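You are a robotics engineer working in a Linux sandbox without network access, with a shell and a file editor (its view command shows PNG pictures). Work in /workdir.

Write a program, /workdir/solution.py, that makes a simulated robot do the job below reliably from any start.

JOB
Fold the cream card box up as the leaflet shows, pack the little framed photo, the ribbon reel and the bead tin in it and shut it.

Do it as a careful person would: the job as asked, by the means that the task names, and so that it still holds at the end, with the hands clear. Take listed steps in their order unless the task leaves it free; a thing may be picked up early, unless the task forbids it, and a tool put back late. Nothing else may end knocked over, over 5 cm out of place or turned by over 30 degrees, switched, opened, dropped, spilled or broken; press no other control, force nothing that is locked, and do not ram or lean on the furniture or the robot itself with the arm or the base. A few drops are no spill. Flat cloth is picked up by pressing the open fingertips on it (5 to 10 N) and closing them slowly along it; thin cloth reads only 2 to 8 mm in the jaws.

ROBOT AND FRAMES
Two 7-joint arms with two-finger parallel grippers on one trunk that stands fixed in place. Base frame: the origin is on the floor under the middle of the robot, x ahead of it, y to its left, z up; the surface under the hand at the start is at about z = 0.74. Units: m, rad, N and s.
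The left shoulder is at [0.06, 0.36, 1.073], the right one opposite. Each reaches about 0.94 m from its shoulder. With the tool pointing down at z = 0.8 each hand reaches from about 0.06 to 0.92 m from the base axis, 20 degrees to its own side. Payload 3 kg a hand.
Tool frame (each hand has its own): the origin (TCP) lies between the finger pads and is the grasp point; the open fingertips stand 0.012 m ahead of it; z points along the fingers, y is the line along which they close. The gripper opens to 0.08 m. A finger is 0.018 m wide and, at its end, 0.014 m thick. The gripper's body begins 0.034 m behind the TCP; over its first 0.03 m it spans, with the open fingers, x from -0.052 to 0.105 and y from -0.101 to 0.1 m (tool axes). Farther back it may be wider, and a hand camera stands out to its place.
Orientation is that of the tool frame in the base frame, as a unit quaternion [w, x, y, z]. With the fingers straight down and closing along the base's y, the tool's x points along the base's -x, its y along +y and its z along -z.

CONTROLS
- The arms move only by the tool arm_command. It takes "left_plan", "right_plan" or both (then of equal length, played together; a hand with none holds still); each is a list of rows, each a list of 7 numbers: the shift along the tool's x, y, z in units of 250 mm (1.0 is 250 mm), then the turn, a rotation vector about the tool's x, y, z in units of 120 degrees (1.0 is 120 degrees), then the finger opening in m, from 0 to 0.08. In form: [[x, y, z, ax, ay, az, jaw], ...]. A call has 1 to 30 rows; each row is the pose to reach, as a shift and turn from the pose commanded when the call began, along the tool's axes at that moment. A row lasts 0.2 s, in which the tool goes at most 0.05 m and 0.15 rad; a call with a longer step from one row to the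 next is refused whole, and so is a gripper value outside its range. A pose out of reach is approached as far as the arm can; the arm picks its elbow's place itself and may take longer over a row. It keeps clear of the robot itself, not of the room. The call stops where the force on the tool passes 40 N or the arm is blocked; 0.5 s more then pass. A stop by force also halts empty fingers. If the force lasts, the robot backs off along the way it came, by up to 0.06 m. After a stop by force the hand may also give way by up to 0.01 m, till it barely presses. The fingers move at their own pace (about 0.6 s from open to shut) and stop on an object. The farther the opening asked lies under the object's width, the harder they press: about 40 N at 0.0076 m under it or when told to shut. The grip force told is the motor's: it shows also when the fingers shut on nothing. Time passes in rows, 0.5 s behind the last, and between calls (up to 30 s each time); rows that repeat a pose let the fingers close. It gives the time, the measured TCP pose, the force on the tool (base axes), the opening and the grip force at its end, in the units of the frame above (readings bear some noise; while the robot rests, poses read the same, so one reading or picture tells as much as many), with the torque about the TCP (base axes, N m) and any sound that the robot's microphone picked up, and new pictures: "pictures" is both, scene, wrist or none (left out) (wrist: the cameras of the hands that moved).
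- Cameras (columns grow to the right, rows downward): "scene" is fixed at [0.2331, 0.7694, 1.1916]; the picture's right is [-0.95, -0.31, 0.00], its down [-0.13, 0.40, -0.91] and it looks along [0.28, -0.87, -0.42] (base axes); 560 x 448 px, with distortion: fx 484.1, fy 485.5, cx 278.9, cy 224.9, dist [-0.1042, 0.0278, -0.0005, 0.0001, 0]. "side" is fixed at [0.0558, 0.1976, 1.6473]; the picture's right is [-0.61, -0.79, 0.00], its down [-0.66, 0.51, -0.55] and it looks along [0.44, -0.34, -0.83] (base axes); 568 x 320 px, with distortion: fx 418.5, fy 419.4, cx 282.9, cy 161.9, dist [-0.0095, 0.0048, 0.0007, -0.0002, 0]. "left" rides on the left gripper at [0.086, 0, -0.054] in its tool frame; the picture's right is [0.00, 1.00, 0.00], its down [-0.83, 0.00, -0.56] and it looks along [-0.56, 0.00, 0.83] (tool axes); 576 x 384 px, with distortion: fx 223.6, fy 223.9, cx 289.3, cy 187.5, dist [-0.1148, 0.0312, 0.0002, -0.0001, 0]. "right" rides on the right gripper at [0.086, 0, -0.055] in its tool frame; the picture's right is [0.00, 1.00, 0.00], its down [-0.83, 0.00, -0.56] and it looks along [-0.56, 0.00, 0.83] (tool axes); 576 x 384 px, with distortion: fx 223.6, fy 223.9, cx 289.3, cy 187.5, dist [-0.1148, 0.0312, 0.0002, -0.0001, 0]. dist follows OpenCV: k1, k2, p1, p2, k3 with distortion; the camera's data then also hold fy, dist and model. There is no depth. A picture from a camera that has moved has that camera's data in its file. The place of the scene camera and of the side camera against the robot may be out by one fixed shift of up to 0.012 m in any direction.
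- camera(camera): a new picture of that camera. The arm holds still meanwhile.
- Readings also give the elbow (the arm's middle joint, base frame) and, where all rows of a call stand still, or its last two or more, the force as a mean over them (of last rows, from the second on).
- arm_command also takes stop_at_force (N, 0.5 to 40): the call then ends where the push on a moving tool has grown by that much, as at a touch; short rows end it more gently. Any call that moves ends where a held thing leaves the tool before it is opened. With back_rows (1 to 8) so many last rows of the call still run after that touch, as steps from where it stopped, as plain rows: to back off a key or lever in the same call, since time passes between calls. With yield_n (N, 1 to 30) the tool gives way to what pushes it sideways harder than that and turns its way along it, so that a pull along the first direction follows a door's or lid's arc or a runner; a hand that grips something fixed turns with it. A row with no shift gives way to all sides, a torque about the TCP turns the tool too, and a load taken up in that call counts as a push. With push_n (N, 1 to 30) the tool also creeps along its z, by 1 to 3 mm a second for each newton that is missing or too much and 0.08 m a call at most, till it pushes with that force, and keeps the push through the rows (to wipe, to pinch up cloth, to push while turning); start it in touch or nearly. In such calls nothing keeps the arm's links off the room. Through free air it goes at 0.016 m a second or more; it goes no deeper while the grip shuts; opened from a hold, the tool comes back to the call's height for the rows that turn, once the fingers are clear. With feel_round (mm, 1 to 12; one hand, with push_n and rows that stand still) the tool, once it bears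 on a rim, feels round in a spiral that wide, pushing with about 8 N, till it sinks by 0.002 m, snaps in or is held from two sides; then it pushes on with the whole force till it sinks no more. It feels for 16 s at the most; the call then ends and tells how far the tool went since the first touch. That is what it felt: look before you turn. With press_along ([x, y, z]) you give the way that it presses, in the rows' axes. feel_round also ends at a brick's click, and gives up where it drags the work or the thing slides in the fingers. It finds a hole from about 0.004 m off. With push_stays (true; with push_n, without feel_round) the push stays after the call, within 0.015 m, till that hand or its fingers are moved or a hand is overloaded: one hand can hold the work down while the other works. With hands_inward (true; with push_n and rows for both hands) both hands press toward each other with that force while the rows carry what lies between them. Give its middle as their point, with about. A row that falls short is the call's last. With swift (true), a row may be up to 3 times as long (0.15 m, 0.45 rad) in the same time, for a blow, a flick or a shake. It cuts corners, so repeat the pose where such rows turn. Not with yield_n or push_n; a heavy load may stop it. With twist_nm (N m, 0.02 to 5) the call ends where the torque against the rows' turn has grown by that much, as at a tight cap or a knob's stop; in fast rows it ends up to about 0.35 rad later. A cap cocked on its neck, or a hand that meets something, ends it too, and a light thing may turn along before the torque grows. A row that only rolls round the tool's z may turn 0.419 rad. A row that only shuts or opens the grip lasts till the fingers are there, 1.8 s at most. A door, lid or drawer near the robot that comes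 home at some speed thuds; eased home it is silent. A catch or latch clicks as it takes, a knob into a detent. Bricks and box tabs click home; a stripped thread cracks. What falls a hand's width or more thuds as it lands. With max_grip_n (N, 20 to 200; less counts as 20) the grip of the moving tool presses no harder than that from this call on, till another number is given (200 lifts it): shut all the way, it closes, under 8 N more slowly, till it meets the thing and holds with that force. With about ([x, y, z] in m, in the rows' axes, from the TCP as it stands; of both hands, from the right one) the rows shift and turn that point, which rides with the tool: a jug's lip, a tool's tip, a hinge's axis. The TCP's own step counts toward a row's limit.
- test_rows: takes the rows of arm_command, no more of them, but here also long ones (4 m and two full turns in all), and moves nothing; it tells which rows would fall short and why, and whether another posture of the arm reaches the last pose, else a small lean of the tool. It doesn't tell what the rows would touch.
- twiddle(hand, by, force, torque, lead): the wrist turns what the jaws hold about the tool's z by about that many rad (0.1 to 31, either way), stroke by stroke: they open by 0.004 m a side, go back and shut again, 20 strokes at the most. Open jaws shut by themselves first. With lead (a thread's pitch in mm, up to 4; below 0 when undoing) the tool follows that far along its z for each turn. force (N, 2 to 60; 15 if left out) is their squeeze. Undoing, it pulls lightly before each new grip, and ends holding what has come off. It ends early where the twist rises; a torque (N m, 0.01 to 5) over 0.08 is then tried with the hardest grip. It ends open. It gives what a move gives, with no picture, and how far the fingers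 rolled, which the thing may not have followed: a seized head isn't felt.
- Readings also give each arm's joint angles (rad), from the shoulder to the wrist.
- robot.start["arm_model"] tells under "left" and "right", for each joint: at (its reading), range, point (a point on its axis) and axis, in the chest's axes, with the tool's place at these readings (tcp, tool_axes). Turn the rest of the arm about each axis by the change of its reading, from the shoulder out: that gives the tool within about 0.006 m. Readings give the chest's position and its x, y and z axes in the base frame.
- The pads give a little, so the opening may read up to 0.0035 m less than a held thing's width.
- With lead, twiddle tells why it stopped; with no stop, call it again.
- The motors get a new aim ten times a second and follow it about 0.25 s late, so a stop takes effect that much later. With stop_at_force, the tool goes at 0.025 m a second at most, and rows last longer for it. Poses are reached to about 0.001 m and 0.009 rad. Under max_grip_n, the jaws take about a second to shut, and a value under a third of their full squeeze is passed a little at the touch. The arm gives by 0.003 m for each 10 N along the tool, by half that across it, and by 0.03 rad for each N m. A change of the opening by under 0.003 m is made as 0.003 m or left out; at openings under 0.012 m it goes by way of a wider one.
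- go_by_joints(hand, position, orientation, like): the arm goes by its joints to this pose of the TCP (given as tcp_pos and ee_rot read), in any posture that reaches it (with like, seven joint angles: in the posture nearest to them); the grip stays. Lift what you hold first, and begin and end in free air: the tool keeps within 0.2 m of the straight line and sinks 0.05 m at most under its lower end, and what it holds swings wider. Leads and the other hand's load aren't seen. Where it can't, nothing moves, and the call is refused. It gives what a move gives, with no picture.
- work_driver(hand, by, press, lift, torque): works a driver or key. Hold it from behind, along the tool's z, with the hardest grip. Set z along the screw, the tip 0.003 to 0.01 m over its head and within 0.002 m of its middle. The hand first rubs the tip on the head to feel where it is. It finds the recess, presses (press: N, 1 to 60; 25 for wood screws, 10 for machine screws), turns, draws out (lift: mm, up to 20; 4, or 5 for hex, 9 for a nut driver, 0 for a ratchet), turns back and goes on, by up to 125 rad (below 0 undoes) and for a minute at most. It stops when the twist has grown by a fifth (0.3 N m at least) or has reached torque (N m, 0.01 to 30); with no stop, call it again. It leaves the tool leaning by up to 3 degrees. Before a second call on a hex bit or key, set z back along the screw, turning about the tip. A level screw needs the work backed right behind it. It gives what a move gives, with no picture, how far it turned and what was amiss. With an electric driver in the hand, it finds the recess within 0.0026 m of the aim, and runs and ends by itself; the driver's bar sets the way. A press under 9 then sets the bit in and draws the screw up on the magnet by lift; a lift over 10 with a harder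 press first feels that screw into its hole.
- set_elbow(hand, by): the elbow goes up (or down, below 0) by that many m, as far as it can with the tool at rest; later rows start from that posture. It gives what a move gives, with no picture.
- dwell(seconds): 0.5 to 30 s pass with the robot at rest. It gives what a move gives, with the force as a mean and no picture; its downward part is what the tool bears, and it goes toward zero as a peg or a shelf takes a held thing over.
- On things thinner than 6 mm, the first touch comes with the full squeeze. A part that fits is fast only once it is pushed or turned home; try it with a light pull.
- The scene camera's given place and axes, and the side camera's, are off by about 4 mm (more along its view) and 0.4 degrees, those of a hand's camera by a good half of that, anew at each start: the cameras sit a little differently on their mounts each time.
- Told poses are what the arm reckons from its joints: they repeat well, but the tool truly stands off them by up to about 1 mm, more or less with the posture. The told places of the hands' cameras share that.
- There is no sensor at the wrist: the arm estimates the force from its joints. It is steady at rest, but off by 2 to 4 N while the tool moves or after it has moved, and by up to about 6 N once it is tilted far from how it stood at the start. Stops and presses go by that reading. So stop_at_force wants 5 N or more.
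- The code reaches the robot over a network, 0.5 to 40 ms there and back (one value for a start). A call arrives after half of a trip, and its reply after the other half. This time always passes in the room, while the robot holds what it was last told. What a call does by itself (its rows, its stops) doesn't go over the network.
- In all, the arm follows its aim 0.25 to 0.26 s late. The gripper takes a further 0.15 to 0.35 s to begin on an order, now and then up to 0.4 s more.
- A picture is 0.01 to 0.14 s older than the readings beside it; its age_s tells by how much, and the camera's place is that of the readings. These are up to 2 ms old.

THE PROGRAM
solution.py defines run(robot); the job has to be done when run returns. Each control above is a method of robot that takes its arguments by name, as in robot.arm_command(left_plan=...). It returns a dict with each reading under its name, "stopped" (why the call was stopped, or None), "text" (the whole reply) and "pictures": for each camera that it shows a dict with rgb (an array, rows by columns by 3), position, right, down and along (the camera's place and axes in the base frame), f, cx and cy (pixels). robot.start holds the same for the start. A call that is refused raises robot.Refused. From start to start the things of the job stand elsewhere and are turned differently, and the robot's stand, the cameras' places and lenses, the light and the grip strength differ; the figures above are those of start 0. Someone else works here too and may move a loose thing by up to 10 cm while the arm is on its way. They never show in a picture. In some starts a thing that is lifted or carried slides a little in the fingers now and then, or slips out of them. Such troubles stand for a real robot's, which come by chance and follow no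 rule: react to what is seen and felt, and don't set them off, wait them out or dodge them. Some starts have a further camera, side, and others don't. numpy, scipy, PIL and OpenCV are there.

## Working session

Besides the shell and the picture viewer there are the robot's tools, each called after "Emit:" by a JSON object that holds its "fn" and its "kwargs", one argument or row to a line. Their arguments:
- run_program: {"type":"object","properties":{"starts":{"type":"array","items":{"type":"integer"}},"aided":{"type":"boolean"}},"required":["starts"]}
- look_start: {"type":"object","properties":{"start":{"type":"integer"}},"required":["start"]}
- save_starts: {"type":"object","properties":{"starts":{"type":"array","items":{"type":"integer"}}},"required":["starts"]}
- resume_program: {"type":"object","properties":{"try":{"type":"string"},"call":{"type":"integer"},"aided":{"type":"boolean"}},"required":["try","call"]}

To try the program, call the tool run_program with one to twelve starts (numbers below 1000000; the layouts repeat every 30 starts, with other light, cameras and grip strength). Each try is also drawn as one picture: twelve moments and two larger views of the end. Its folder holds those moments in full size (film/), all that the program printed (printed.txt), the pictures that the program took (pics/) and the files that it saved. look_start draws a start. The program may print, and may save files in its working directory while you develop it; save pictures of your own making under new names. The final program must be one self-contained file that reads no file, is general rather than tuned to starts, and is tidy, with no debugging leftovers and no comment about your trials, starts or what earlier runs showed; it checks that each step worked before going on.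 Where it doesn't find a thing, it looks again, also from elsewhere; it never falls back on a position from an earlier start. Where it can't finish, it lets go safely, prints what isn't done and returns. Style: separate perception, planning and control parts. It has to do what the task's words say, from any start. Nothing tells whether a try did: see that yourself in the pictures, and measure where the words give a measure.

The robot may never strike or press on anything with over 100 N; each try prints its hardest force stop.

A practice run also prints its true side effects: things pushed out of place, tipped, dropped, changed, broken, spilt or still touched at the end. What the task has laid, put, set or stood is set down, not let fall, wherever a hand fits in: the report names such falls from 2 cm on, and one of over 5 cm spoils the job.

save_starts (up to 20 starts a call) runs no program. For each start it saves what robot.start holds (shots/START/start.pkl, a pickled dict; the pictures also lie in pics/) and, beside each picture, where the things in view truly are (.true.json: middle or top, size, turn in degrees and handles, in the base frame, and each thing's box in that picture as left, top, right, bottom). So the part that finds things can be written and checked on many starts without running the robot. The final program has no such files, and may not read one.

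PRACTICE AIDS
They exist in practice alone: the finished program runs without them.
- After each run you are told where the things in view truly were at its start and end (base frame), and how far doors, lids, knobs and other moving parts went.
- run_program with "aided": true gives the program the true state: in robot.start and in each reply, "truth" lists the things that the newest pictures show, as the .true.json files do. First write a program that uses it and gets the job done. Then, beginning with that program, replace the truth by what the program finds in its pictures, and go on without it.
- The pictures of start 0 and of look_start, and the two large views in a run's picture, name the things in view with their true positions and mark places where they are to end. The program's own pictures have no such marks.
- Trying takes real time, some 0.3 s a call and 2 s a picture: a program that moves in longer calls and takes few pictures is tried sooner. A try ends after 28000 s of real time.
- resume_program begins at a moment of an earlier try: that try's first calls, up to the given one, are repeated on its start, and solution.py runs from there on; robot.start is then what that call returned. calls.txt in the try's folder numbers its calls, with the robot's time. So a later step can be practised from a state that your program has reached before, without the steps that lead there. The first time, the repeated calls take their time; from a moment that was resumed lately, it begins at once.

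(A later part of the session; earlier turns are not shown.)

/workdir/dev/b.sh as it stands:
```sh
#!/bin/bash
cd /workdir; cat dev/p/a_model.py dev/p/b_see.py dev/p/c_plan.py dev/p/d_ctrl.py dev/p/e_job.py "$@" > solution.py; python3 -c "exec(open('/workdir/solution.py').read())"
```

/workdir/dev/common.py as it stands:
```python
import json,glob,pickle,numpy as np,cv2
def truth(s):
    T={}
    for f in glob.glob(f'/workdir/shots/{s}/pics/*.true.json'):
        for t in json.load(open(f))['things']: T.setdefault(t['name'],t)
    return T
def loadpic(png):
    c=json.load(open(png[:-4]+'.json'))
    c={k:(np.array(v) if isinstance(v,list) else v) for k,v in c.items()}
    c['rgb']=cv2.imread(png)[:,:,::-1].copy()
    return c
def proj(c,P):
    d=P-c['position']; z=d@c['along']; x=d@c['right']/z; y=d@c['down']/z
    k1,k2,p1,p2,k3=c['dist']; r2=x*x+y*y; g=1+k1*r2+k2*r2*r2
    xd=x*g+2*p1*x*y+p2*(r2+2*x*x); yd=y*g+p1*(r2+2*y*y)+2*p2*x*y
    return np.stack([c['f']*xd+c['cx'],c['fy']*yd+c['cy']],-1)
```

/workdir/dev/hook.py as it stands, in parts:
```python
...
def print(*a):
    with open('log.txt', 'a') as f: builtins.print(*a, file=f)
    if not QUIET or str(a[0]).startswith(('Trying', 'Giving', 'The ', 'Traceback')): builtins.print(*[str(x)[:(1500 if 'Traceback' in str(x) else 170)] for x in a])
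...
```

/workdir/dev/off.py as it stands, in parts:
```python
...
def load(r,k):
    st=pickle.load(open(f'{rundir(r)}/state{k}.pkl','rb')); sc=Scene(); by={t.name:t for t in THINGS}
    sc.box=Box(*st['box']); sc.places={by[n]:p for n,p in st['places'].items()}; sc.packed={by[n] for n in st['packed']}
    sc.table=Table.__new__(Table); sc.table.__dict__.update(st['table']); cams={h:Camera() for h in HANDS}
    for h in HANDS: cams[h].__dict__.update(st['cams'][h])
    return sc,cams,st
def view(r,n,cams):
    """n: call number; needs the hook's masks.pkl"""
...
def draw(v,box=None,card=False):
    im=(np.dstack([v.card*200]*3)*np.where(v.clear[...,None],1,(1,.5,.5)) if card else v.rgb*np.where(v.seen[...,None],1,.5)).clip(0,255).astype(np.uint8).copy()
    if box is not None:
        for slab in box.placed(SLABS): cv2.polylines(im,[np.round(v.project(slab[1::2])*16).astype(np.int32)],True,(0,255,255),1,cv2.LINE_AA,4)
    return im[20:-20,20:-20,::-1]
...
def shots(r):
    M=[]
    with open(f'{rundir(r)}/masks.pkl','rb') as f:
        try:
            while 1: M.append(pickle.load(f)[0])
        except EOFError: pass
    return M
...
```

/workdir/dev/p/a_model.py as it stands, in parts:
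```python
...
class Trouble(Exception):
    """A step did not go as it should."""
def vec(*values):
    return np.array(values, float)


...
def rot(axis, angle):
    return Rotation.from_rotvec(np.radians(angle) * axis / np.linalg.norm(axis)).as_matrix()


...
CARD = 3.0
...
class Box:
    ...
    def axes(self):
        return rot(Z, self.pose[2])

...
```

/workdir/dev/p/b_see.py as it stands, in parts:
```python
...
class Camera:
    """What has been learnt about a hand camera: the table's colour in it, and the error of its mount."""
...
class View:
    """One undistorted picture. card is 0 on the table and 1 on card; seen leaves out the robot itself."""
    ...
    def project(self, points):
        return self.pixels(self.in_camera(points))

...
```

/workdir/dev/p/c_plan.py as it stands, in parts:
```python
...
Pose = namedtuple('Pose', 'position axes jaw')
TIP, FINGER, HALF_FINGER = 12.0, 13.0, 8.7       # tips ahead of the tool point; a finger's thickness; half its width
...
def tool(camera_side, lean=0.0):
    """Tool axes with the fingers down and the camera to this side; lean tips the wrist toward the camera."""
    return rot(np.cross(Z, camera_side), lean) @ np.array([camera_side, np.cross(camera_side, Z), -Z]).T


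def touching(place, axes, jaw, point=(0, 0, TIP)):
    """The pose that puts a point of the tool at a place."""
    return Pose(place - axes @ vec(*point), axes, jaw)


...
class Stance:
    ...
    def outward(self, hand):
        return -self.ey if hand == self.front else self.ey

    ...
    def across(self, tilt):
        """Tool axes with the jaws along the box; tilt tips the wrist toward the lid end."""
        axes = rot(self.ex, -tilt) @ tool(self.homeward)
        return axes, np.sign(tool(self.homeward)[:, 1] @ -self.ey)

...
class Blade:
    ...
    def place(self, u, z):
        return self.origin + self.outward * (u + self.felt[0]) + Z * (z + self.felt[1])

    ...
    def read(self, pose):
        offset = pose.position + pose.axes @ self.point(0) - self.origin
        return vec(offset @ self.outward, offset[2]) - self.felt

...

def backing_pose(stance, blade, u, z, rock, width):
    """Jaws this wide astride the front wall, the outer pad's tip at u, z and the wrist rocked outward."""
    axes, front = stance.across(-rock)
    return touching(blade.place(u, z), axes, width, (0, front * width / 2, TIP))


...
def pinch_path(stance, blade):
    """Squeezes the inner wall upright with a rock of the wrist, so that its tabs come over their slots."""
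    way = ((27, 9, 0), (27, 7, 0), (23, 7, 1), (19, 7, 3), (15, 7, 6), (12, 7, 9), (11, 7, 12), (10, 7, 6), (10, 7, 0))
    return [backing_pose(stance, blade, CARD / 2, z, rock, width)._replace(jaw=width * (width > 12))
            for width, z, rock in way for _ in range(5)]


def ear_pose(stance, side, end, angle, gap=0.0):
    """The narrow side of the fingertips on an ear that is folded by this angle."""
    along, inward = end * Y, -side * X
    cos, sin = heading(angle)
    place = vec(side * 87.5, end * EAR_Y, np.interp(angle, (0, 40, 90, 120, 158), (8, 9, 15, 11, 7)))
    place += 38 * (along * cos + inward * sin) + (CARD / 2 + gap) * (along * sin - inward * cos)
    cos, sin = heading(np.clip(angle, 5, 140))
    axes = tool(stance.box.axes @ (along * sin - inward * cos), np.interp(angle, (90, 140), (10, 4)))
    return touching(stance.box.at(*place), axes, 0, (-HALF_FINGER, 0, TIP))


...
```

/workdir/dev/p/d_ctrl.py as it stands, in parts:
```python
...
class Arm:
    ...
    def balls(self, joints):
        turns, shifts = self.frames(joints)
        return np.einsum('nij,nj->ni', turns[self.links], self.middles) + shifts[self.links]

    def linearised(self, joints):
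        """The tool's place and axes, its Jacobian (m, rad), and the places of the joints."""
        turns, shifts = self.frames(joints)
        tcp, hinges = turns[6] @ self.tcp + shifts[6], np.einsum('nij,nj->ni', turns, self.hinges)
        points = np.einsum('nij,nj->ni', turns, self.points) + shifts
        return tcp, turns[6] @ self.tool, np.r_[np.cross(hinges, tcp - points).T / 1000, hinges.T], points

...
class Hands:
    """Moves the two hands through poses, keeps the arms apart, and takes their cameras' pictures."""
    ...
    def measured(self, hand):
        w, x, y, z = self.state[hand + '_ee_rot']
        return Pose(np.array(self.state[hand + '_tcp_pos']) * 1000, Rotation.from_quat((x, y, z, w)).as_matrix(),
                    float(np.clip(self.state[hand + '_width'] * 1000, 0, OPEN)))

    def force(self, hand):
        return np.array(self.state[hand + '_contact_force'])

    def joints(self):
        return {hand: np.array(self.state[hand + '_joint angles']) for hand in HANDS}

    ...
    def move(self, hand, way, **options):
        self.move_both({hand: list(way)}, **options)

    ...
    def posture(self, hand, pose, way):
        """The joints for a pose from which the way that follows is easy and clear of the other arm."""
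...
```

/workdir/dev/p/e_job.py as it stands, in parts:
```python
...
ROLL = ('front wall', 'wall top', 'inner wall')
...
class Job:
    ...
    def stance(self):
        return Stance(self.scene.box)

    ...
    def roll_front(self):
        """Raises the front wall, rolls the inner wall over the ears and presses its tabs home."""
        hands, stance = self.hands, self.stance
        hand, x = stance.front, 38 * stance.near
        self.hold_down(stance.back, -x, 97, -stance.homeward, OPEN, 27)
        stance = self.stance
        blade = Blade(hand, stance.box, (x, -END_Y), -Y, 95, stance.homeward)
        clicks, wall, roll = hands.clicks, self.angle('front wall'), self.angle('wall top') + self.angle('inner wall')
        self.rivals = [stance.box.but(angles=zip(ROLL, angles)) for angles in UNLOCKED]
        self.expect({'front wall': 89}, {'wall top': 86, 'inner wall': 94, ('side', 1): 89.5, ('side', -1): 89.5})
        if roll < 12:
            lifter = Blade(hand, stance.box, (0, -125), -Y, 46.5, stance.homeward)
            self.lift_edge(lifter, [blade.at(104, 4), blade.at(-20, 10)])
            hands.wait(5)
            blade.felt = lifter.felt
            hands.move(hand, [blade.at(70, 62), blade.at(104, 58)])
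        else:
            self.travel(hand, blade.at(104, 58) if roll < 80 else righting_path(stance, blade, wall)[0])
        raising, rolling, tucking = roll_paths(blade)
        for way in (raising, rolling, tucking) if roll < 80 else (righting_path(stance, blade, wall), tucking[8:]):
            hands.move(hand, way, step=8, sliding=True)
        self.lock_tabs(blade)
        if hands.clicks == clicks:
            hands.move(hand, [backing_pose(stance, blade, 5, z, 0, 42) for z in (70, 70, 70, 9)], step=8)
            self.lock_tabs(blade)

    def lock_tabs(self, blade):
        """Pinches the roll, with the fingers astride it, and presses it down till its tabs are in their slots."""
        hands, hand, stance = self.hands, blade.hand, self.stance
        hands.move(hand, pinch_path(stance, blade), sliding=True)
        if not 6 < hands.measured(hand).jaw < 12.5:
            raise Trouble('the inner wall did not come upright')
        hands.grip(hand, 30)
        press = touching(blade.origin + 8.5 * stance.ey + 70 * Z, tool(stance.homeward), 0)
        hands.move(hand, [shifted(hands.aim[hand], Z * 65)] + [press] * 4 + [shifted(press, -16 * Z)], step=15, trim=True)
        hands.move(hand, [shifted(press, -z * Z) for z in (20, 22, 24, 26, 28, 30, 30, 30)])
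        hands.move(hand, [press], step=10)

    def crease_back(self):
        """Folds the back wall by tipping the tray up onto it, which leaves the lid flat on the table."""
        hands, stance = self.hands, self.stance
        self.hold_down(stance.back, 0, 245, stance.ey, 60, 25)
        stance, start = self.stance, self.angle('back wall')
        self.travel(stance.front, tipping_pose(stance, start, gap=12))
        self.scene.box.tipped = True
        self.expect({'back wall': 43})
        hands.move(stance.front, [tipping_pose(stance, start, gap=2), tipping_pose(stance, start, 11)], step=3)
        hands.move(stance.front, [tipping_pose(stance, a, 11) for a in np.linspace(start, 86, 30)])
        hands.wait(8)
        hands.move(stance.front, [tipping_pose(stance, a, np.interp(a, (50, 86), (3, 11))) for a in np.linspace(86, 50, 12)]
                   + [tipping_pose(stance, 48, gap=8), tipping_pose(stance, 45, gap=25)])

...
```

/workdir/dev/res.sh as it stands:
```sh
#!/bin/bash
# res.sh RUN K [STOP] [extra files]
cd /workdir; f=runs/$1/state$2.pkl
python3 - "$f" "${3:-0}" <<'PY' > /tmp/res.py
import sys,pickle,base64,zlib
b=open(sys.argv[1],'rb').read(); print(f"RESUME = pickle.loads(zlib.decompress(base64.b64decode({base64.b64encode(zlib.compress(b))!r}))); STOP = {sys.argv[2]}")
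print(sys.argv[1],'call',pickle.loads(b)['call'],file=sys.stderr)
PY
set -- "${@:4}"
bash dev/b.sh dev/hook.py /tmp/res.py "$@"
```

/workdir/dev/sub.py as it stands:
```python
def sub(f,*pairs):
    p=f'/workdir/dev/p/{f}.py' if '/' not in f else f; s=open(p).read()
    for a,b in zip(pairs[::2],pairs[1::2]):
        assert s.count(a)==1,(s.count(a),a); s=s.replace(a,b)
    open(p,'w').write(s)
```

```bash
cd /workdir; ls runs/071_start43/film runs/071_start43/pics | tr '\n' ' '; python3 - <<'E'
import cv2,numpy as np,glob
def big(r):
    im=cv2.imread(f'/workdir/runs/{r}/film.png'); print(im.shape); return im
a=big('071_start43'); b=big('071_start38')
cv2.imwrite('/workdir/out/a.png',np.vstack([a[-a.shape[0]*2//5:],b[-b.shape[0]*2//5:]]) if a.shape[1]==b.shape[1] else a)
E
```

```text
runs/071_start43/film: 00_0s.png 01_0s.png 02_0s.png 03_5s.png 04_5s.png 05_5s.png 06_5s.png 07_5s.png 08_5s.png 09_5s.png 10_5s.png 11_5s.png  runs/071_start43/pics: 000_left.json 000_left.png 000_right.json 000_right.png 000_scene.json 000_scene.png 000_side.json 000_side.png (1000, 1280, 3)
(1000, 1280, 3)
```

View /workdir/out/a.png

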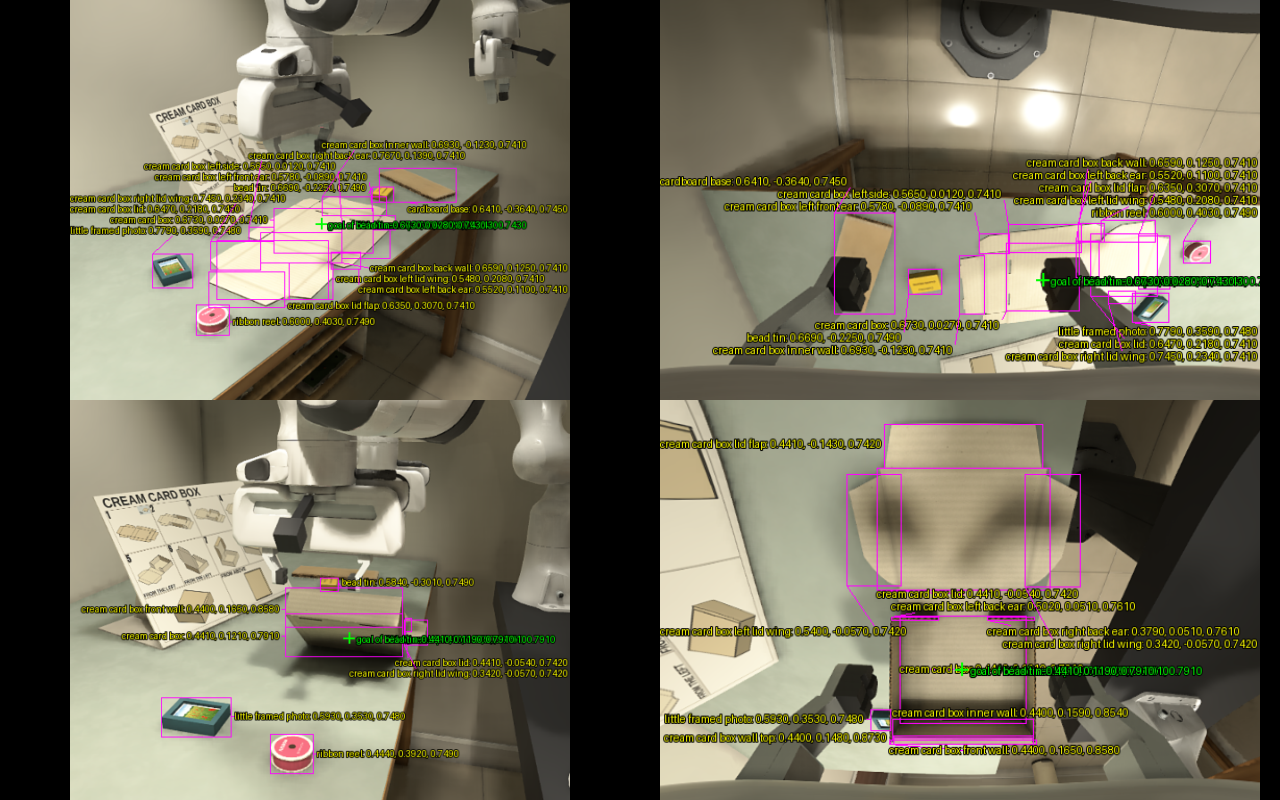

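```bash
cd /workdir; cat > /tmp/wall.py <<'E'
exec(open('/workdir/dev/off.py').read())
tiles=[]
for s in range(30):
    v=View(loadpic(f'/workdir/shots/{s}/pics/000_right.png'),Camera())
    ys=np.arange(-1500,0,8.); xs=np.arange(700,-500,-8.)
    P=np.stack(np.meshgrid(xs,ys[::-1],indexing='ij'),-1); P=np.concatenate([P,np.zeros_like(P[...,:1])],-1)
    px=v.project(P).astype(np.float32); im=cv2.remap(v.rgb,px[...,0],px[...,1],cv2.INTER_LINEAR).clip(0,255); im=(255*(im/255)**0.6).astype(np.uint8)[...,::-1].copy()
    im=cv2.resize(im,None,fx=1.3,fy=1.3)
    for y in range(-500,-1500,-100): cv2.line(im,(int(-y/8*1.3),0),(int(-y/8*1.3),14 if y%500==0 else 6),(0,255,255),1)
    cv2.putText(im,str(s),(3,16),0,0.55,(0,255,0),2); tiles.append(im)
cv2.imwrite('/workdir/out/a.png',np.vstack([np.hstack(tiles[i:i+6]) for i in range(0,30,6)]))
E
python3 /tmp/wall.py
```

```text
(no output)
```

View /workdir/out/a.png

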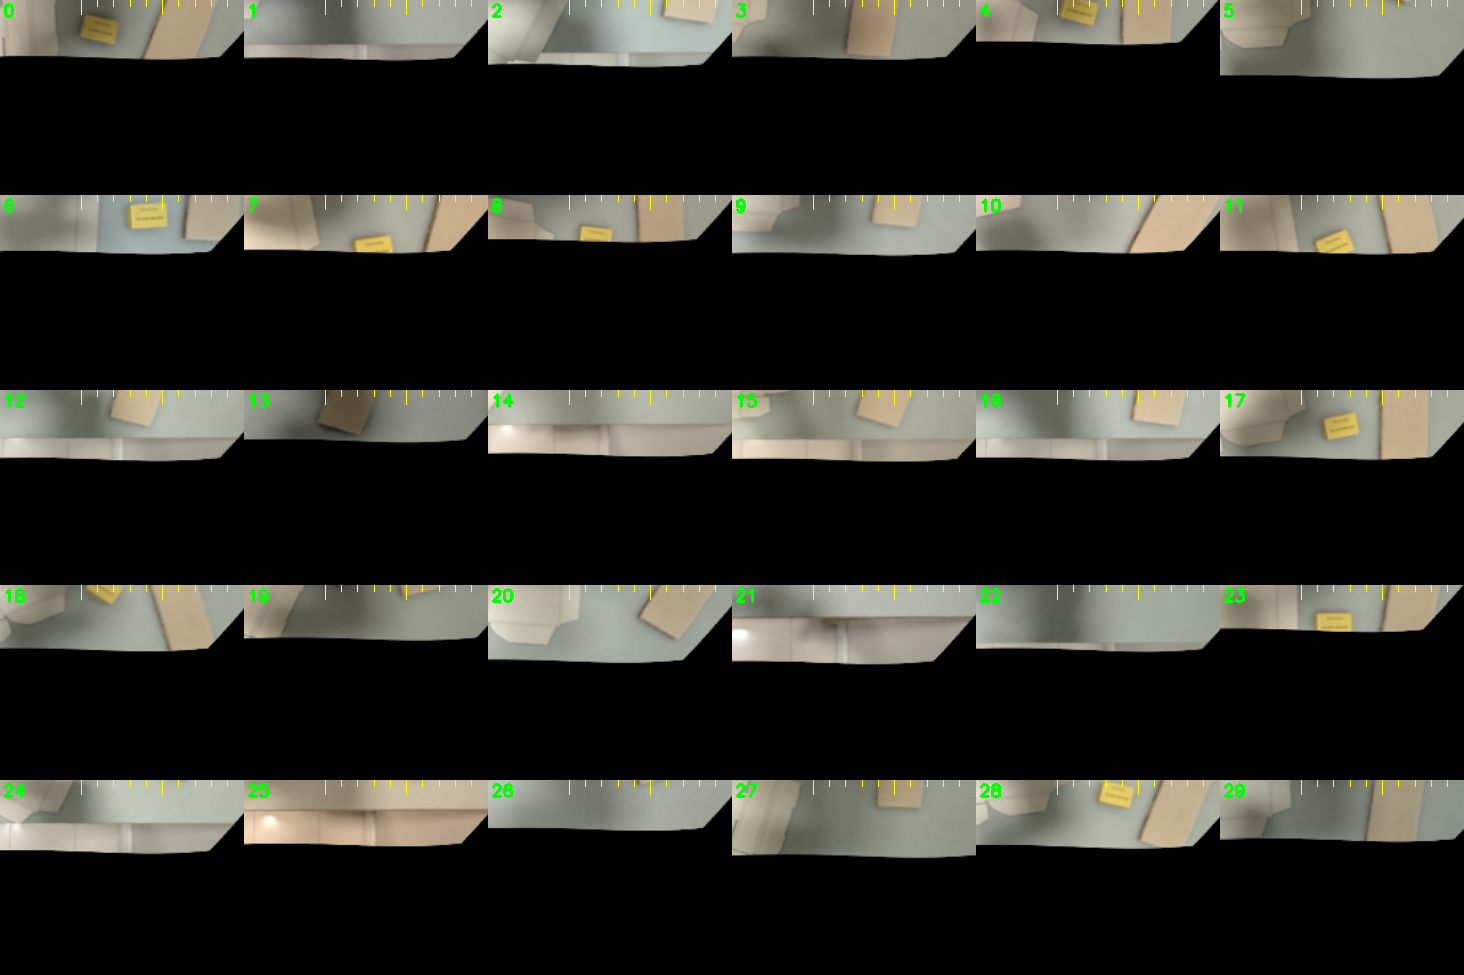

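```bash
cd /workdir; cat > /tmp/wall.py <<'E'
exec(open('/workdir/dev/off.py').read())
from common import truth
tiles=[]
for r in ['071_start%d'%s for s in (14,25,38,39,41,49,53,56,57)]+['068_start0','068_start7','068_start22']:
    sc,cams,st=load(r,1); t=sc.table
    col=(t.points[0,:,0]>t.edge+20)&(t.points[0,:,0]<t.edge+120); ys=t.points[:,0,1]; top=t.top[:,col].mean(1)>0.5
    print(r,'edge',t.edge,'top y',ys[top].min(),ys[top].max())
    n=shots(r)[1]; v=view(r,n,cams)
    tiles.append(cv2.resize((255*(draw(v)/255)**0.7).astype(np.uint8),None,fx=.7,fy=.7)); cv2.putText(tiles[-1],r[9:],(3,16),0,0.55,(0,255,0),2)
    for y in range(-500,-1001,-100):
        for z,c in ((740,(0,0,255)),(0,(0,255,255))):
            p=(v.project(vec(t.edge if z else 200,y,z))-20)*.7; cv2.circle(tiles[-1],tuple(p.astype(int)),2,c,-1)
cv2.imwrite('/workdir/out/a.png',np.vstack([np.hstack(tiles[i:i+3]) for i in range(0,12,3)]))
class R:
    start=pickle.load(open('/workdir/shots/13/start.pkl','rb'))
h=Hands(R); j=h.posture('right',Pose(vec(380,-215,1045),tool(-X,-10),80),()); j0=h.joints()['right']
for t in np.linspace(0,1,6): print(t,(h.arms['right'].balls(j0+(j-j0)*t)[:,1]-h.arms['right'].radii).min().round(), h.arms['right'].linearised(j0+(j-j0)*t)[3][3].round())
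E
python3 /tmp/wall.py
```

```text
071_start14 edge 484.0 top y -680.0 724.0
071_start25 edge 480.0 top y -724.0 676.0
071_start38 edge 332.0 top y -676.0 728.0
071_start39 edge 380.0 top y -728.0 672.0
071_start41 edge 280.0 top y -712.0 672.0
071_start49 edge 430.0 top y -780.0 624.0
071_start53 edge 382.0 top y -684.0 720.0
071_start56 edge 480.0 top y -672.0 736.0
071_start57 edge 316.0 top y -792.0 576.0
068_start0 edge 332.0 top y -728.0 676.0
068_start7 edge 280.0 top y -648.0 656.0
068_start22 edge 432.0 top y -776.0 628.0
0.0 -419.0 [ 194. -326. 1369.]
0.2 -443.0 [ 226. -352. 1354.]
0.4 -496.0 [ 238. -400. 1344.]
0.6000000000000001 -558.0 [ 221. -460. 1339.]
0.8 -611.0 [ 168. -515. 1339.]
1.0 -636.0 [  81. -547. 1340.]
```

View /workdir/out/a.png

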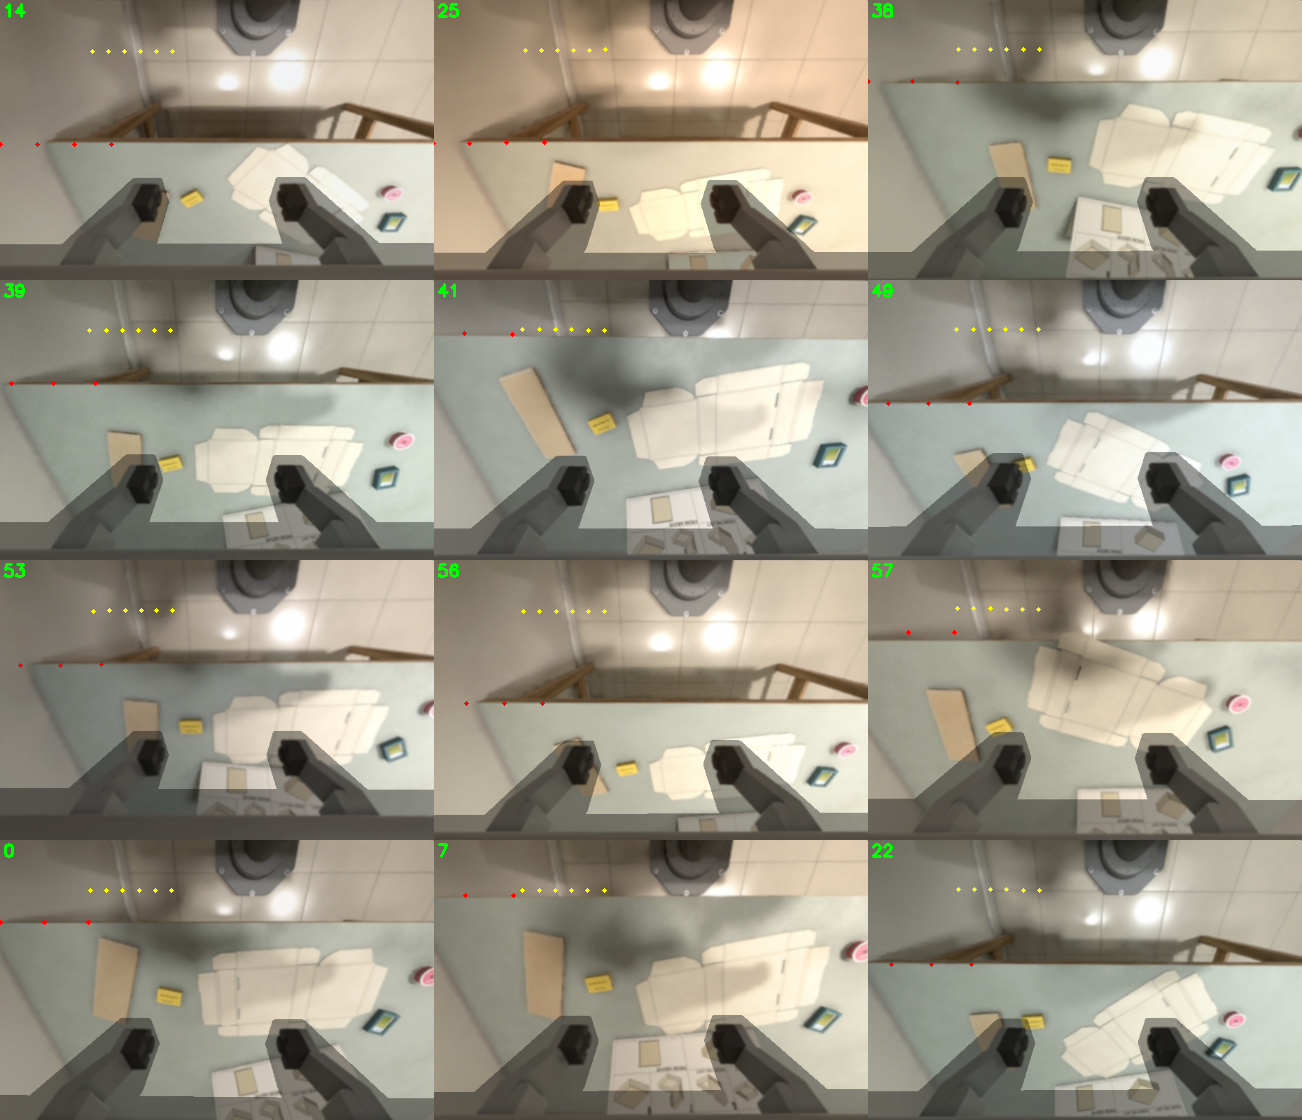

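```bash
cd /workdir; cat > /tmp/trace.py <<'E'
QUIET = 0
def _peek(hands, hand, tag):
    r = hands.robot.camera(camera='scene'); T = r.get('truth'); T = T.get('things') if isinstance(T, dict) else T
    T = {t['name']: t for t in T}
    if 'cream card box wall top' not in T:
        r = hands.robot.camera(camera=hand); U = r.get('truth'); U = U.get('things') if isinstance(U, dict) else U; T.update({t['name']: t for t in U})
    g = lambda n: round(T['cream card box ' + n]['now']) if 'cream card box ' + n in T else None
    p = hands.measured(hand)
    print(tag, 'F,T,I', [g(n) for n in ROLL], 'ears', g('right front ear'), g('left front ear'), 'jaw %.1f' % p.jaw, 'tip z %.1f' % ((p.position + p.axes[:, 2] * 12)[2] - 740), 'f', hands.force(hand).round())
_move = Hands.move
def _tmove(self, hand, way, **o):
    way = list(way)
    if not o.get('sliding') or len(way) < 20: return _move(self, hand, way, **o)
    n = 4 if len(way) == 28 else 5
    for i in range(0, len(way), n):
        if n == 4 and i < 16: 
            if i == 0: _move(self, hand, way[:16], **o); _peek(self, hand, 'tuck135')
            continue
        _move(self, hand, way[i:i + n], **o); _peek(self, hand, f'{len(way)}/{i // n}')
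Hands.move = _tmove
_lock = Job.lock_tabs
def _tlock(self, blade):
    _lock(self, blade); _peek(self.hands, blade.hand, 'end'); raise SystemExit
Job.lock_tabs = _tlock
E
bash dev/res.sh 071_start39 8 9 /tmp/trace.py
```

```text
runs/071_start39/state8.pkl call 209
```

Emit:
{"fn": "resume_program", "kwargs": {
  "try": "071_start39",
  "call": 209,
  "aided": true
}}

```text
start 39: the program ran to its end; ended at 484 s after 47 calls; force stops 0; side effects: none; picture: runs/072_start39/film.png
truly, at the start (base frame, m): cream card box middle [0.62, 0.025, 0.741], turned 179.0 degrees; little framed photo middle [0.667, 0.307, 0.748], turned -74.0 degrees; cream card box inside top [0.62, 0.023, 0.743], turned 179.0 degrees; ribbon reel middle [0.53, 0.287, 0.749], turned -102.0 degrees; bead tin middle [0.608, -0.348, 0.749], turned -75.0 degrees; cream card box inner wall middle [0.623, 0.175, 0.741], turned to 0.0 degrees (shut 90.0, open 0.0); cream card box right front ear middle [0.513, 0.129, 0.741], turned to -0.0 degrees (shut 90.0, open 0.0); cream card box wall top middle [0.622, 0.15, 0.741], turned to -0.0 degrees (shut 90.0, open 0.0); cream card box front wall middle [0.622, 0.124, 0.741], turned to -0.0 degrees (shut 90.0, open 0.0); cream card box lid middle [0.616, -0.169, 0.741], turned to 0.0 degrees (shut 90.0, open 0.0); cream card box left lid wing middle [0.715, -0.174, 0.741], turned to 0.0 degrees (shut 90.0, open 0.0); cream card box lid flap middle [0.614, -0.258, 0.741], turned to 0.0 degrees (shut 90.0, open 0.0); cream card box back wall middle [0.618, -0.075, 0.741], turned to -0.0 degrees (shut 90.0, open 0.0); cream card box left back ear middle [0.727, -0.076, 0.741], turned to 0.0 degrees (shut 90.0, open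 0.0); cream card box right lid wing middle [0.516, -0.169, 0.741], turned to 0.0 degrees (shut 90.0, open 0.0); cream card box right side middle [0.511, 0.027, 0.741], turned to 0.0 degrees (shut 90.0, open 0.0)
truly, at the end (base frame, m): cream card box middle [0.476, 0.07, 0.742], turned -178.0 degrees; little framed photo middle [0.667, 0.307, 0.748], turned -74.0 degrees; cream card box inside top [0.476, 0.068, 0.743], turned -178.0 degrees; ribbon reel middle [0.532, 0.311, 0.749], turned -103.0 degrees; bead tin middle [0.612, -0.367, 0.749], turned -76.0 degrees; cream card box back wall middle [0.479, -0.029, 0.742], turned to -0.0 degrees (shut 90.0, open 0.0); cream card box left back ear middle [0.541, 0.0, 0.765], turned to 90.7 degrees (shut 90.0, open 0.0); cream card box inner wall middle [0.472, 0.156, 0.791], turned to 75.8 degrees (shut 90.0, open 0.0); cream card box right front ear middle [0.414, 0.138, 0.765], turned to 94.6 degrees (shut 90.0, open 0.0); cream card box wall top middle [0.471, 0.176, 0.779], turned to 32.5 degrees (shut 90.0, open 0.0); cream card box front wall middle [0.472, 0.161, 0.759], turned to 49.5 degrees (shut 90.0, open 0.0); cream card box lid middle [0.483, -0.123, 0.741], turned to 0.0 degrees (shut 90.0, open 0.0); cream card box right side middle [0.388, 0.066, 0.764], turned to 87.1 degrees (shut 90.0, open 0.0); cream card box left lid wing middle [0.582, -0.122, 0.742], turned to 0.2 degrees (shut 90.0, open 0.0); cream card box right back ear middle [0.416, -0.005, 0.765], turned to 91.4 degrees (shut 90.0, open 0.0); cream card box left front ear middle [0.532, 0.145, 0.766], turned to 89.9 degrees (shut 90.0, open 0.0)
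truly, parts that move: cream card box inner wall turns from 90 (shut) to 0 (open) degrees: 0 at the start, 0 to 129.5 on the way, 75.8 at the end; cream card box right front ear turns from 90 (shut) to 0 (open) degrees: -0 at the start, -27.9 to 159.9 on the way, 94.6 at the end; cream card box wall top turns from 90 (shut) to 0 (open) degrees: -0 at the start, -0.2 to 60.1 on the way, 32.5 at the end; cream card box front wall turns from 90 (shut) to 0 (open) degrees: -0 at the start, -0.1 to 91 on the way, 49.5 at the end; cream card box lid turns from 90 (shut) to 0 (open) degrees: 0 at the start, 0 to 0.2 on the way, 0 at the end; cream card box left lid wing turns from 90 (shut) to 0 (open) degrees: 0 at the start, 0 to 0.2 on the way, 0.2 at the end; cream card box lid flap turns from 90 (shut) to 0 (open) degrees: 0 at the start, 0 to 0.1 on the way, 0.1 at the end; cream card box back wall turns from 90 (shut) to 0 (open) degrees: -0 at the start, -2.8 to 0.2 on the way, -0 at the end
== 8 roll and lock the front wall (call 209)
tuck135 F,T,I [87, 24, 111] ears 90 89 jaw 37.6 tip z 26.1 f [ 0. -0.  3.]
28/4 F,T,I [88, 23, 120] ears 90 89 jaw 35.0 tip z 19.6 f [-1. -2.  2.]
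28/5 F,T,I [90, 22, 128] ears 90 90 jaw 29.3 tip z 15.7 f [-1. -3.  2.]
28/6 F,T,I [90, 26, 130] ears 90 90 jaw 25.8 tip z 13.9 f [ 0. -5.  2.]
45/0 F,T,I [90, 25, 129] ears 90 90 jaw 25.8 tip z 9.2 f [ 2. -1.  1.]
45/1 F,T,I [90, 25, 129] ears 90 90 jaw 25.8 tip z 7.8 f [ 1. -0.  3.]
   ! 231 stopped in row 5 (left hand): the held thing left the tool; the commanded pose is now the measured one
45/2 F,T,I [90, 32, 126] ears 90 90 jaw 23.6 tip z 7.4 f [1. 0. 3.]
   ! 232 stopped in row 4 (left hand): the held thing left the tool; the commanded pose is now the measured one
45/3 F,T,I [90, 38, 127] ears 90 90 jaw 18.6 tip z 7.2 f [1. 1. 0.]
   ! 234 stopped in row 5 (left hand): the held thing left the tool; the commanded pose is now the measured one
45/4 F,T,I [90, 47, 123] ears 90 90 jaw 15.6 tip z 8.4 f [1. 0. 0.]
45/5 F,T,I [91, 57, 122] ears 90 90 jaw 10.3 tip z 7.6 f [-0.  3.  0.]
45/6 F,T,I [91, 58, 122] ears 90 90 jaw 11.0 tip z 7.8 f [1. 0. 0.]
45/7 F,T,I [90, 60, 120] ears 90 90 jaw 9.9 tip z 7.8 f [-0.  0.  0.]
45/8 F,T,I [90, 60, 119] ears 90 90 jaw 8.7 tip z 7.5 f [0. 1. 0.]
end F,T,I [50, 32, 76] ears 95 90 jaw 0.0 tip z 69.7 f [ 1. -0. -0.]
```

```bash
cd /workdir; python3 - <<'E'
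exec(open('/workdir/dev/sub.py').read())
s=open('/workdir/dev/p/e_job.py').read()
a=s.index("        self.lock_tabs(blade)\n"); b=s.index("    def crease_back")
s=s[:a]+'''        hands.move(hand, pinch_path(stance, blade), sliding=True)
        if not 6 < hands.measured(hand).jaw < 12.5:
            raise Trouble('the inner wall did not come upright')
        for depth in (1, -2, -4):
            if hands.clicks < clicks + 2:
                hands.move(hand, seating_path(stance, blade, depth), sliding=True)
        hands.move(hand, [backing_pose(stance, blade, u, z, 0, jaw) for u, z, jaw in ((1.5, 7, 14), (8, 7, 24), (8, 7, 24), (8, 70, 24))],
                   step=15, sliding=True)

'''+s[b:]
open('/workdir/dev/p/e_job.py','w').write(s)
sub('c_plan','''def ear_pose(''','''def seating_path(stance, blade, depth):
    """Holds the roll loosely while the palm presses it down, the fingertips aiming at this height, then pinches it."""
    way = ((14, 7, 0), (10.5, 7, 0), (10.5, 4, 0), (10.5, depth, 0), (0, depth, 0), (0, depth, -5), (0, 4, 0))
    return [backing_pose(stance, blade, CARD / 2, z, rock, 10)._replace(jaw=jaw) for jaw, z, rock in way for _ in range(5)]


def ear_pose(''')
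sub('/tmp/trace.py',"""_lock = Job.lock_tabs
def _tlock(self, blade):
    _lock(self, blade); _peek(self.hands, blade.hand, 'end'); raise SystemExit
Job.lock_tabs = _tlock
""","","    n = 4 if len(way) == 28 else 5\n","    if len(way) != 35: _move(self, hand, way, **o); return _peek(self, hand, len(way))\n    n = 5\n")
E
bash dev/res.sh 071_start39 8 9 /tmp/trace.py
```

```text
runs/071_start39/state8.pkl call 209
```

Emit:
{"fn": "resume_program", "kwargs": {
  "try": "071_start39",
  "call": 209,
  "aided": true
}}

```text
start 39: the program ran to its end; ended at 735 s after 214 calls; force stops 1, the hardest at 40 N; side effects: none; picture: runs/073_start39/film.png
truly, at the start (base frame, m): cream card box middle [0.62, 0.025, 0.741], turned 179.0 degrees; little framed photo middle [0.667, 0.307, 0.748], turned -74.0 degrees; cream card box inside top [0.62, 0.023, 0.743], turned 179.0 degrees; ribbon reel middle [0.53, 0.287, 0.749], turned -102.0 degrees; bead tin middle [0.608, -0.348, 0.749], turned -75.0 degrees; cream card box inner wall middle [0.623, 0.175, 0.741], turned to 0.0 degrees (shut 90.0, open 0.0); cream card box right front ear middle [0.513, 0.129, 0.741], turned to -0.0 degrees (shut 90.0, open 0.0); cream card box wall top middle [0.622, 0.15, 0.741], turned to -0.0 degrees (shut 90.0, open 0.0); cream card box front wall middle [0.622, 0.124, 0.741], turned to -0.0 degrees (shut 90.0, open 0.0); cream card box lid middle [0.616, -0.169, 0.741], turned to 0.0 degrees (shut 90.0, open 0.0); cream card box left lid wing middle [0.715, -0.174, 0.741], turned to 0.0 degrees (shut 90.0, open 0.0); cream card box lid flap middle [0.614, -0.258, 0.741], turned to 0.0 degrees (shut 90.0, open 0.0); cream card box back wall middle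 [0.618, -0.075, 0.741], turned to -0.0 degrees (shut 90.0, open 0.0); cream card box left back ear middle [0.727, -0.076, 0.741], turned to 0.0 degrees (shut 90.0, open 0.0); cream card box right lid wing middle [0.516, -0.169, 0.741], turned to 0.0 degrees (shut 90.0, open 0.0); cream card box right side middle [0.511, 0.027, 0.741], turned to 0.0 degrees (shut 90.0, open 0.0)
truly, at the end (base frame, m): cream card box middle [0.477, 0.072, 0.742], turned -178.0 degrees; little framed photo middle [0.667, 0.307, 0.748], turned -74.0 degrees; cream card box inside top [0.477, 0.071, 0.743], turned -178.0 degrees; ribbon reel middle [0.532, 0.327, 0.749], turned -103.0 degrees; bead tin middle [0.612, -0.367, 0.749], turned -76.0 degrees; cream card box wall top middle [0.474, 0.176, 0.781], turned to 43.3 degrees (shut 90.0, open 0.0); cream card box inner wall middle [0.474, 0.154, 0.788], turned to 74.1 degrees (shut 90.0, open 0.0); cream card box front wall middle [0.474, 0.163, 0.759], turned to 52.3 degrees (shut 90.0, open 0.0); cream card box lid middle [0.482, -0.121, 0.742], turned to 0.0 degrees (shut 90.0, open 0.0); cream card box left front ear middle [0.534, 0.149, 0.766], turned to 87.4 degrees (shut 90.0, open 0.0); cream card box right front ear middle [0.415, 0.145, 0.765], turned to 88.8 degrees (shut 90.0, open 0.0); cream card box lid flap middle [0.485, -0.21, 0.742], turned to 0.2 degrees (shut 90.0, open 0.0); cream card box left lid wing middle [0.581, -0.121, 0.742], turned to 0.5 degrees (shut 90.0, open 0.0); cream card box right lid wing middle [0.383, -0.126, 0.742], turned to 0.2 degrees (shut 90.0, open 0.0); cream card box back wall middle [0.48, -0.027, 0.741], turned to -0.0 degrees (shut 90.0, open 0.0); cream card box left back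 ear middle [0.541, 0.001, 0.765], turned to 90.1 degrees (shut 90.0, open 0.0)
truly, parts that move: cream card box inner wall turns from 90 (shut) to 0 (open) degrees: 0 at the start, 0 to 129.2 on the way, 74.1 at the end; cream card box right front ear turns from 90 (shut) to 0 (open) degrees: -0 at the start, -0 to 94.5 on the way, 88.8 at the end; cream card box wall top turns from 90 (shut) to 0 (open) degrees: -0 at the start, -0.2 to 76.8 on the way, 43.3 at the end; cream card box front wall turns from 90 (shut) to 0 (open) degrees: -0 at the start, -0.1 to 90.7 on the way, 52.3 at the end; cream card box lid turns from 90 (shut) to 0 (open) degrees: 0 at the start, 0 to 0.2 on the way, 0 at the end; cream card box left lid wing turns from 90 (shut) to 0 (open) degrees: 0 at the start, 0 to 0.6 on the way, 0.5 at the end; cream card box lid flap turns from 90 (shut) to 0 (open) degrees: 0 at the start, 0 to 0.2 on the way, 0.2 at the end; cream card box back wall turns from 90 (shut) to 0 (open) degrees: -0 at the start, -0.3 to 0.6 on the way, -0 at the end
from after the stop); the commanded pose is now the measured one
   TROUBLE at 288 ['run:1560', 'carry_out:1544', 'roll_front:1417', 'move:1047', 'move_both:1043']
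Trying to roll and lock the front wall: stopped in row 1 (left hand): the force on the tool passed its limit at 40 N (the readings are from after the stop); the commanded
[298 t=620 cpu=16] inspect (259, 0.92) box=[477.3  72.9 181.9] err=[-0.7 -0.1 -0.1] RBe=92/91 GAP 12
[316 t=648 cpu=18] inspect (235, 0.91) box=[477.   72.8 181.9] err=[-1.  -0.2 -0.1] reel->[532 327 749]e1
20 F,T,I [89, 54, 106] ears 90 89 jaw 25.8 tip z 12.7 f [ 1. -0.  2.]
45 F,T,I [90, 62, 117] ears 90 90 jaw 8.7 tip z 7.3 f [ 1. -1.  2.]
35/0 F,T,I [90, 61, 114] ears 90 90 jaw 14.1 tip z 7.3 f [ 2. -2.  3.]
35/1 F,T,I [90, 62, 117] ears 90 90 jaw 10.3 tip z 7.0 f [-1. -2.  2.]
35/2 F,T,I [90, 65, 114] ears 90 90 jaw 10.3 tip z 4.6 f [-1. -1.  4.]
35/3 F,T,I [90, 68, 110] ears 90 90 jaw 10.3 tip z 4.2 f [-2.  0.  9.]
35/4 F,T,I [90, 71, 110] ears 90 90 jaw 9.1 tip z 4.2 f [-2. -1.  7.]
35/5 F,T,I [91, 73, 107] ears 90 90 jaw 9.1 tip z 4.1 f [-3.  4. 12.]
35/6 F,T,I [90, 70, 110] ears 90 90 jaw 9.1 tip z 4.3 f [ 1. -1. -1.]
35/0 F,T,I [90, 64, 112] ears 90 90 jaw 14.1 tip z 6.6 f [-1. -2.  1.]
35/1 F,T,I [90, 64, 114] ears 90 90 jaw 10.3 tip z 6.8 f [ 1. -2. -0.]
35/2 F,T,I [90, 65, 114] ears 90 90 jaw 10.3 tip z 4.8 f [-0. -2.  3.]
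35/3 F,T,I [90, 75, 104] ears 90 90 jaw 10.6 tip z 3.6 f [-3.  1. 18.]
35/4 F,T,I [90, 76, 104] ears 90 90 jaw 9.1 tip z 3.7 f [-2.  2. 17.]
35/5 F,T,I [91, 77, 104] ears 90 90 jaw 9.1 tip z 3.6 f [-3.  5. 20.]
35/6 F,T,I [90, 74, 107] ears 90 90 jaw 8.7 tip z 4.0 f [ 3. -2. -2.]
35/0 F,T,I [90, 71, 107] ears 90 90 jaw 14.1 tip z 6.8 f [ 1. -1. -0.]
35/1 F,T,I [90, 71, 108] ears 90 90 jaw 11.0 tip z 7.1 f [ 0. -2.  0.]
35/2 F,T,I [90, 69, 109] ears 90 90 jaw 11.0 tip z 4.4 f [ 0. -2.  2.]
35/3 F,T,I [90, 70, 109] ears 90 90 jaw 11.0 tip z 4.1 f [-5.  1. 26.]
35/4 F,T,I [90, 72, 109] ears 90 90 jaw 8.7 tip z 4.0 f [-5.  2. 24.]
35/5 F,T,I [91, 74, 106] ears 90 90 jaw 9.1 tip z 3.7 f [-6.  6. 23.]
35/6 F,T,I [90, 72, 108] ears 90 90 jaw 8.7 tip z 4.0 f [ 2. -1. -2.]
[357 t=734 cpu=26] inspect (237, 0.91) box=[475.9  72.9 181.8] err=[-1.1  0.9 -0.2] GAP 12
   TROUBLE at 357 ['<module>:74', 'run:1679', 'run:1560', 'carry_out:1551']
Giving up: could not roll and lock the front wall. Not done: roll and lock the front wall, fold the back wall, fold the near wing, fold the far wing, fold the flap, set t
```

```bash
cd /workdir; python3 - <<'E'
exec(open('/workdir/dev/sub.py').read())
sub('c_plan','''def backing_pose(stance, blade, u, z, rock, width):
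    """Jaws this wide astride the front wall, the outer pad's tip at u, z and the wrist rocked outward."""
    axes, front = stance.across(-rock)
    return touching(blade.place(u, z), axes, width, (0, front * width / 2, TIP))
''','''def backing_pose(stance, blade, u, z, rock, width, lean=0.0):
    """Jaws this wide astride the front wall, the outer pad's tip at u, z; the wrist rocks outward and leans along it."""
    axes, front = stance.across(-rock)
    return touching(blade.place(u, z), rot(np.cross(stance.homeward, Z), lean) @ axes, width, (0, front * width / 2, TIP))
''',
'''    way = ((14, 7, 0), (10.5, 7, 0), (10.5, 4, 0), (10.5, depth, 0), (0, depth, 0), (0, depth, -5), (0, 4, 0))
    return [backing_pose(stance, blade, CARD / 2, z, rock, 10)._replace(jaw=jaw) for jaw, z, rock in way for _ in range(5)]
''','''    way = ((14, 12, 0), (14, 14, 15), (10.5, 11, 15), (10.5, 7, 15), (10.5, depth, 15), (0, depth, 15), (14, 12, 15))
    return [backing_pose(stance, blade, CARD / 2, z, 0, 10, lean)._replace(jaw=jaw) for jaw, z, lean in way for _ in range(5)]
''')
sub('e_job',"for depth in (1, -2, -4):","for depth in (3, 0):","((1.5, 7, 14), (8, 7, 24), (8, 7, 24), (8, 70, 24))","((1.5, 12, 14), (8, 12, 24), (8, 12, 24), (8, 70, 24))")
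E
echo "ATTEMPTS = 1" >> /tmp/trace.py; bash dev/res.sh 071_start39 8 9 /tmp/trace.py
```

```text
runs/071_start39/state8.pkl call 209
```

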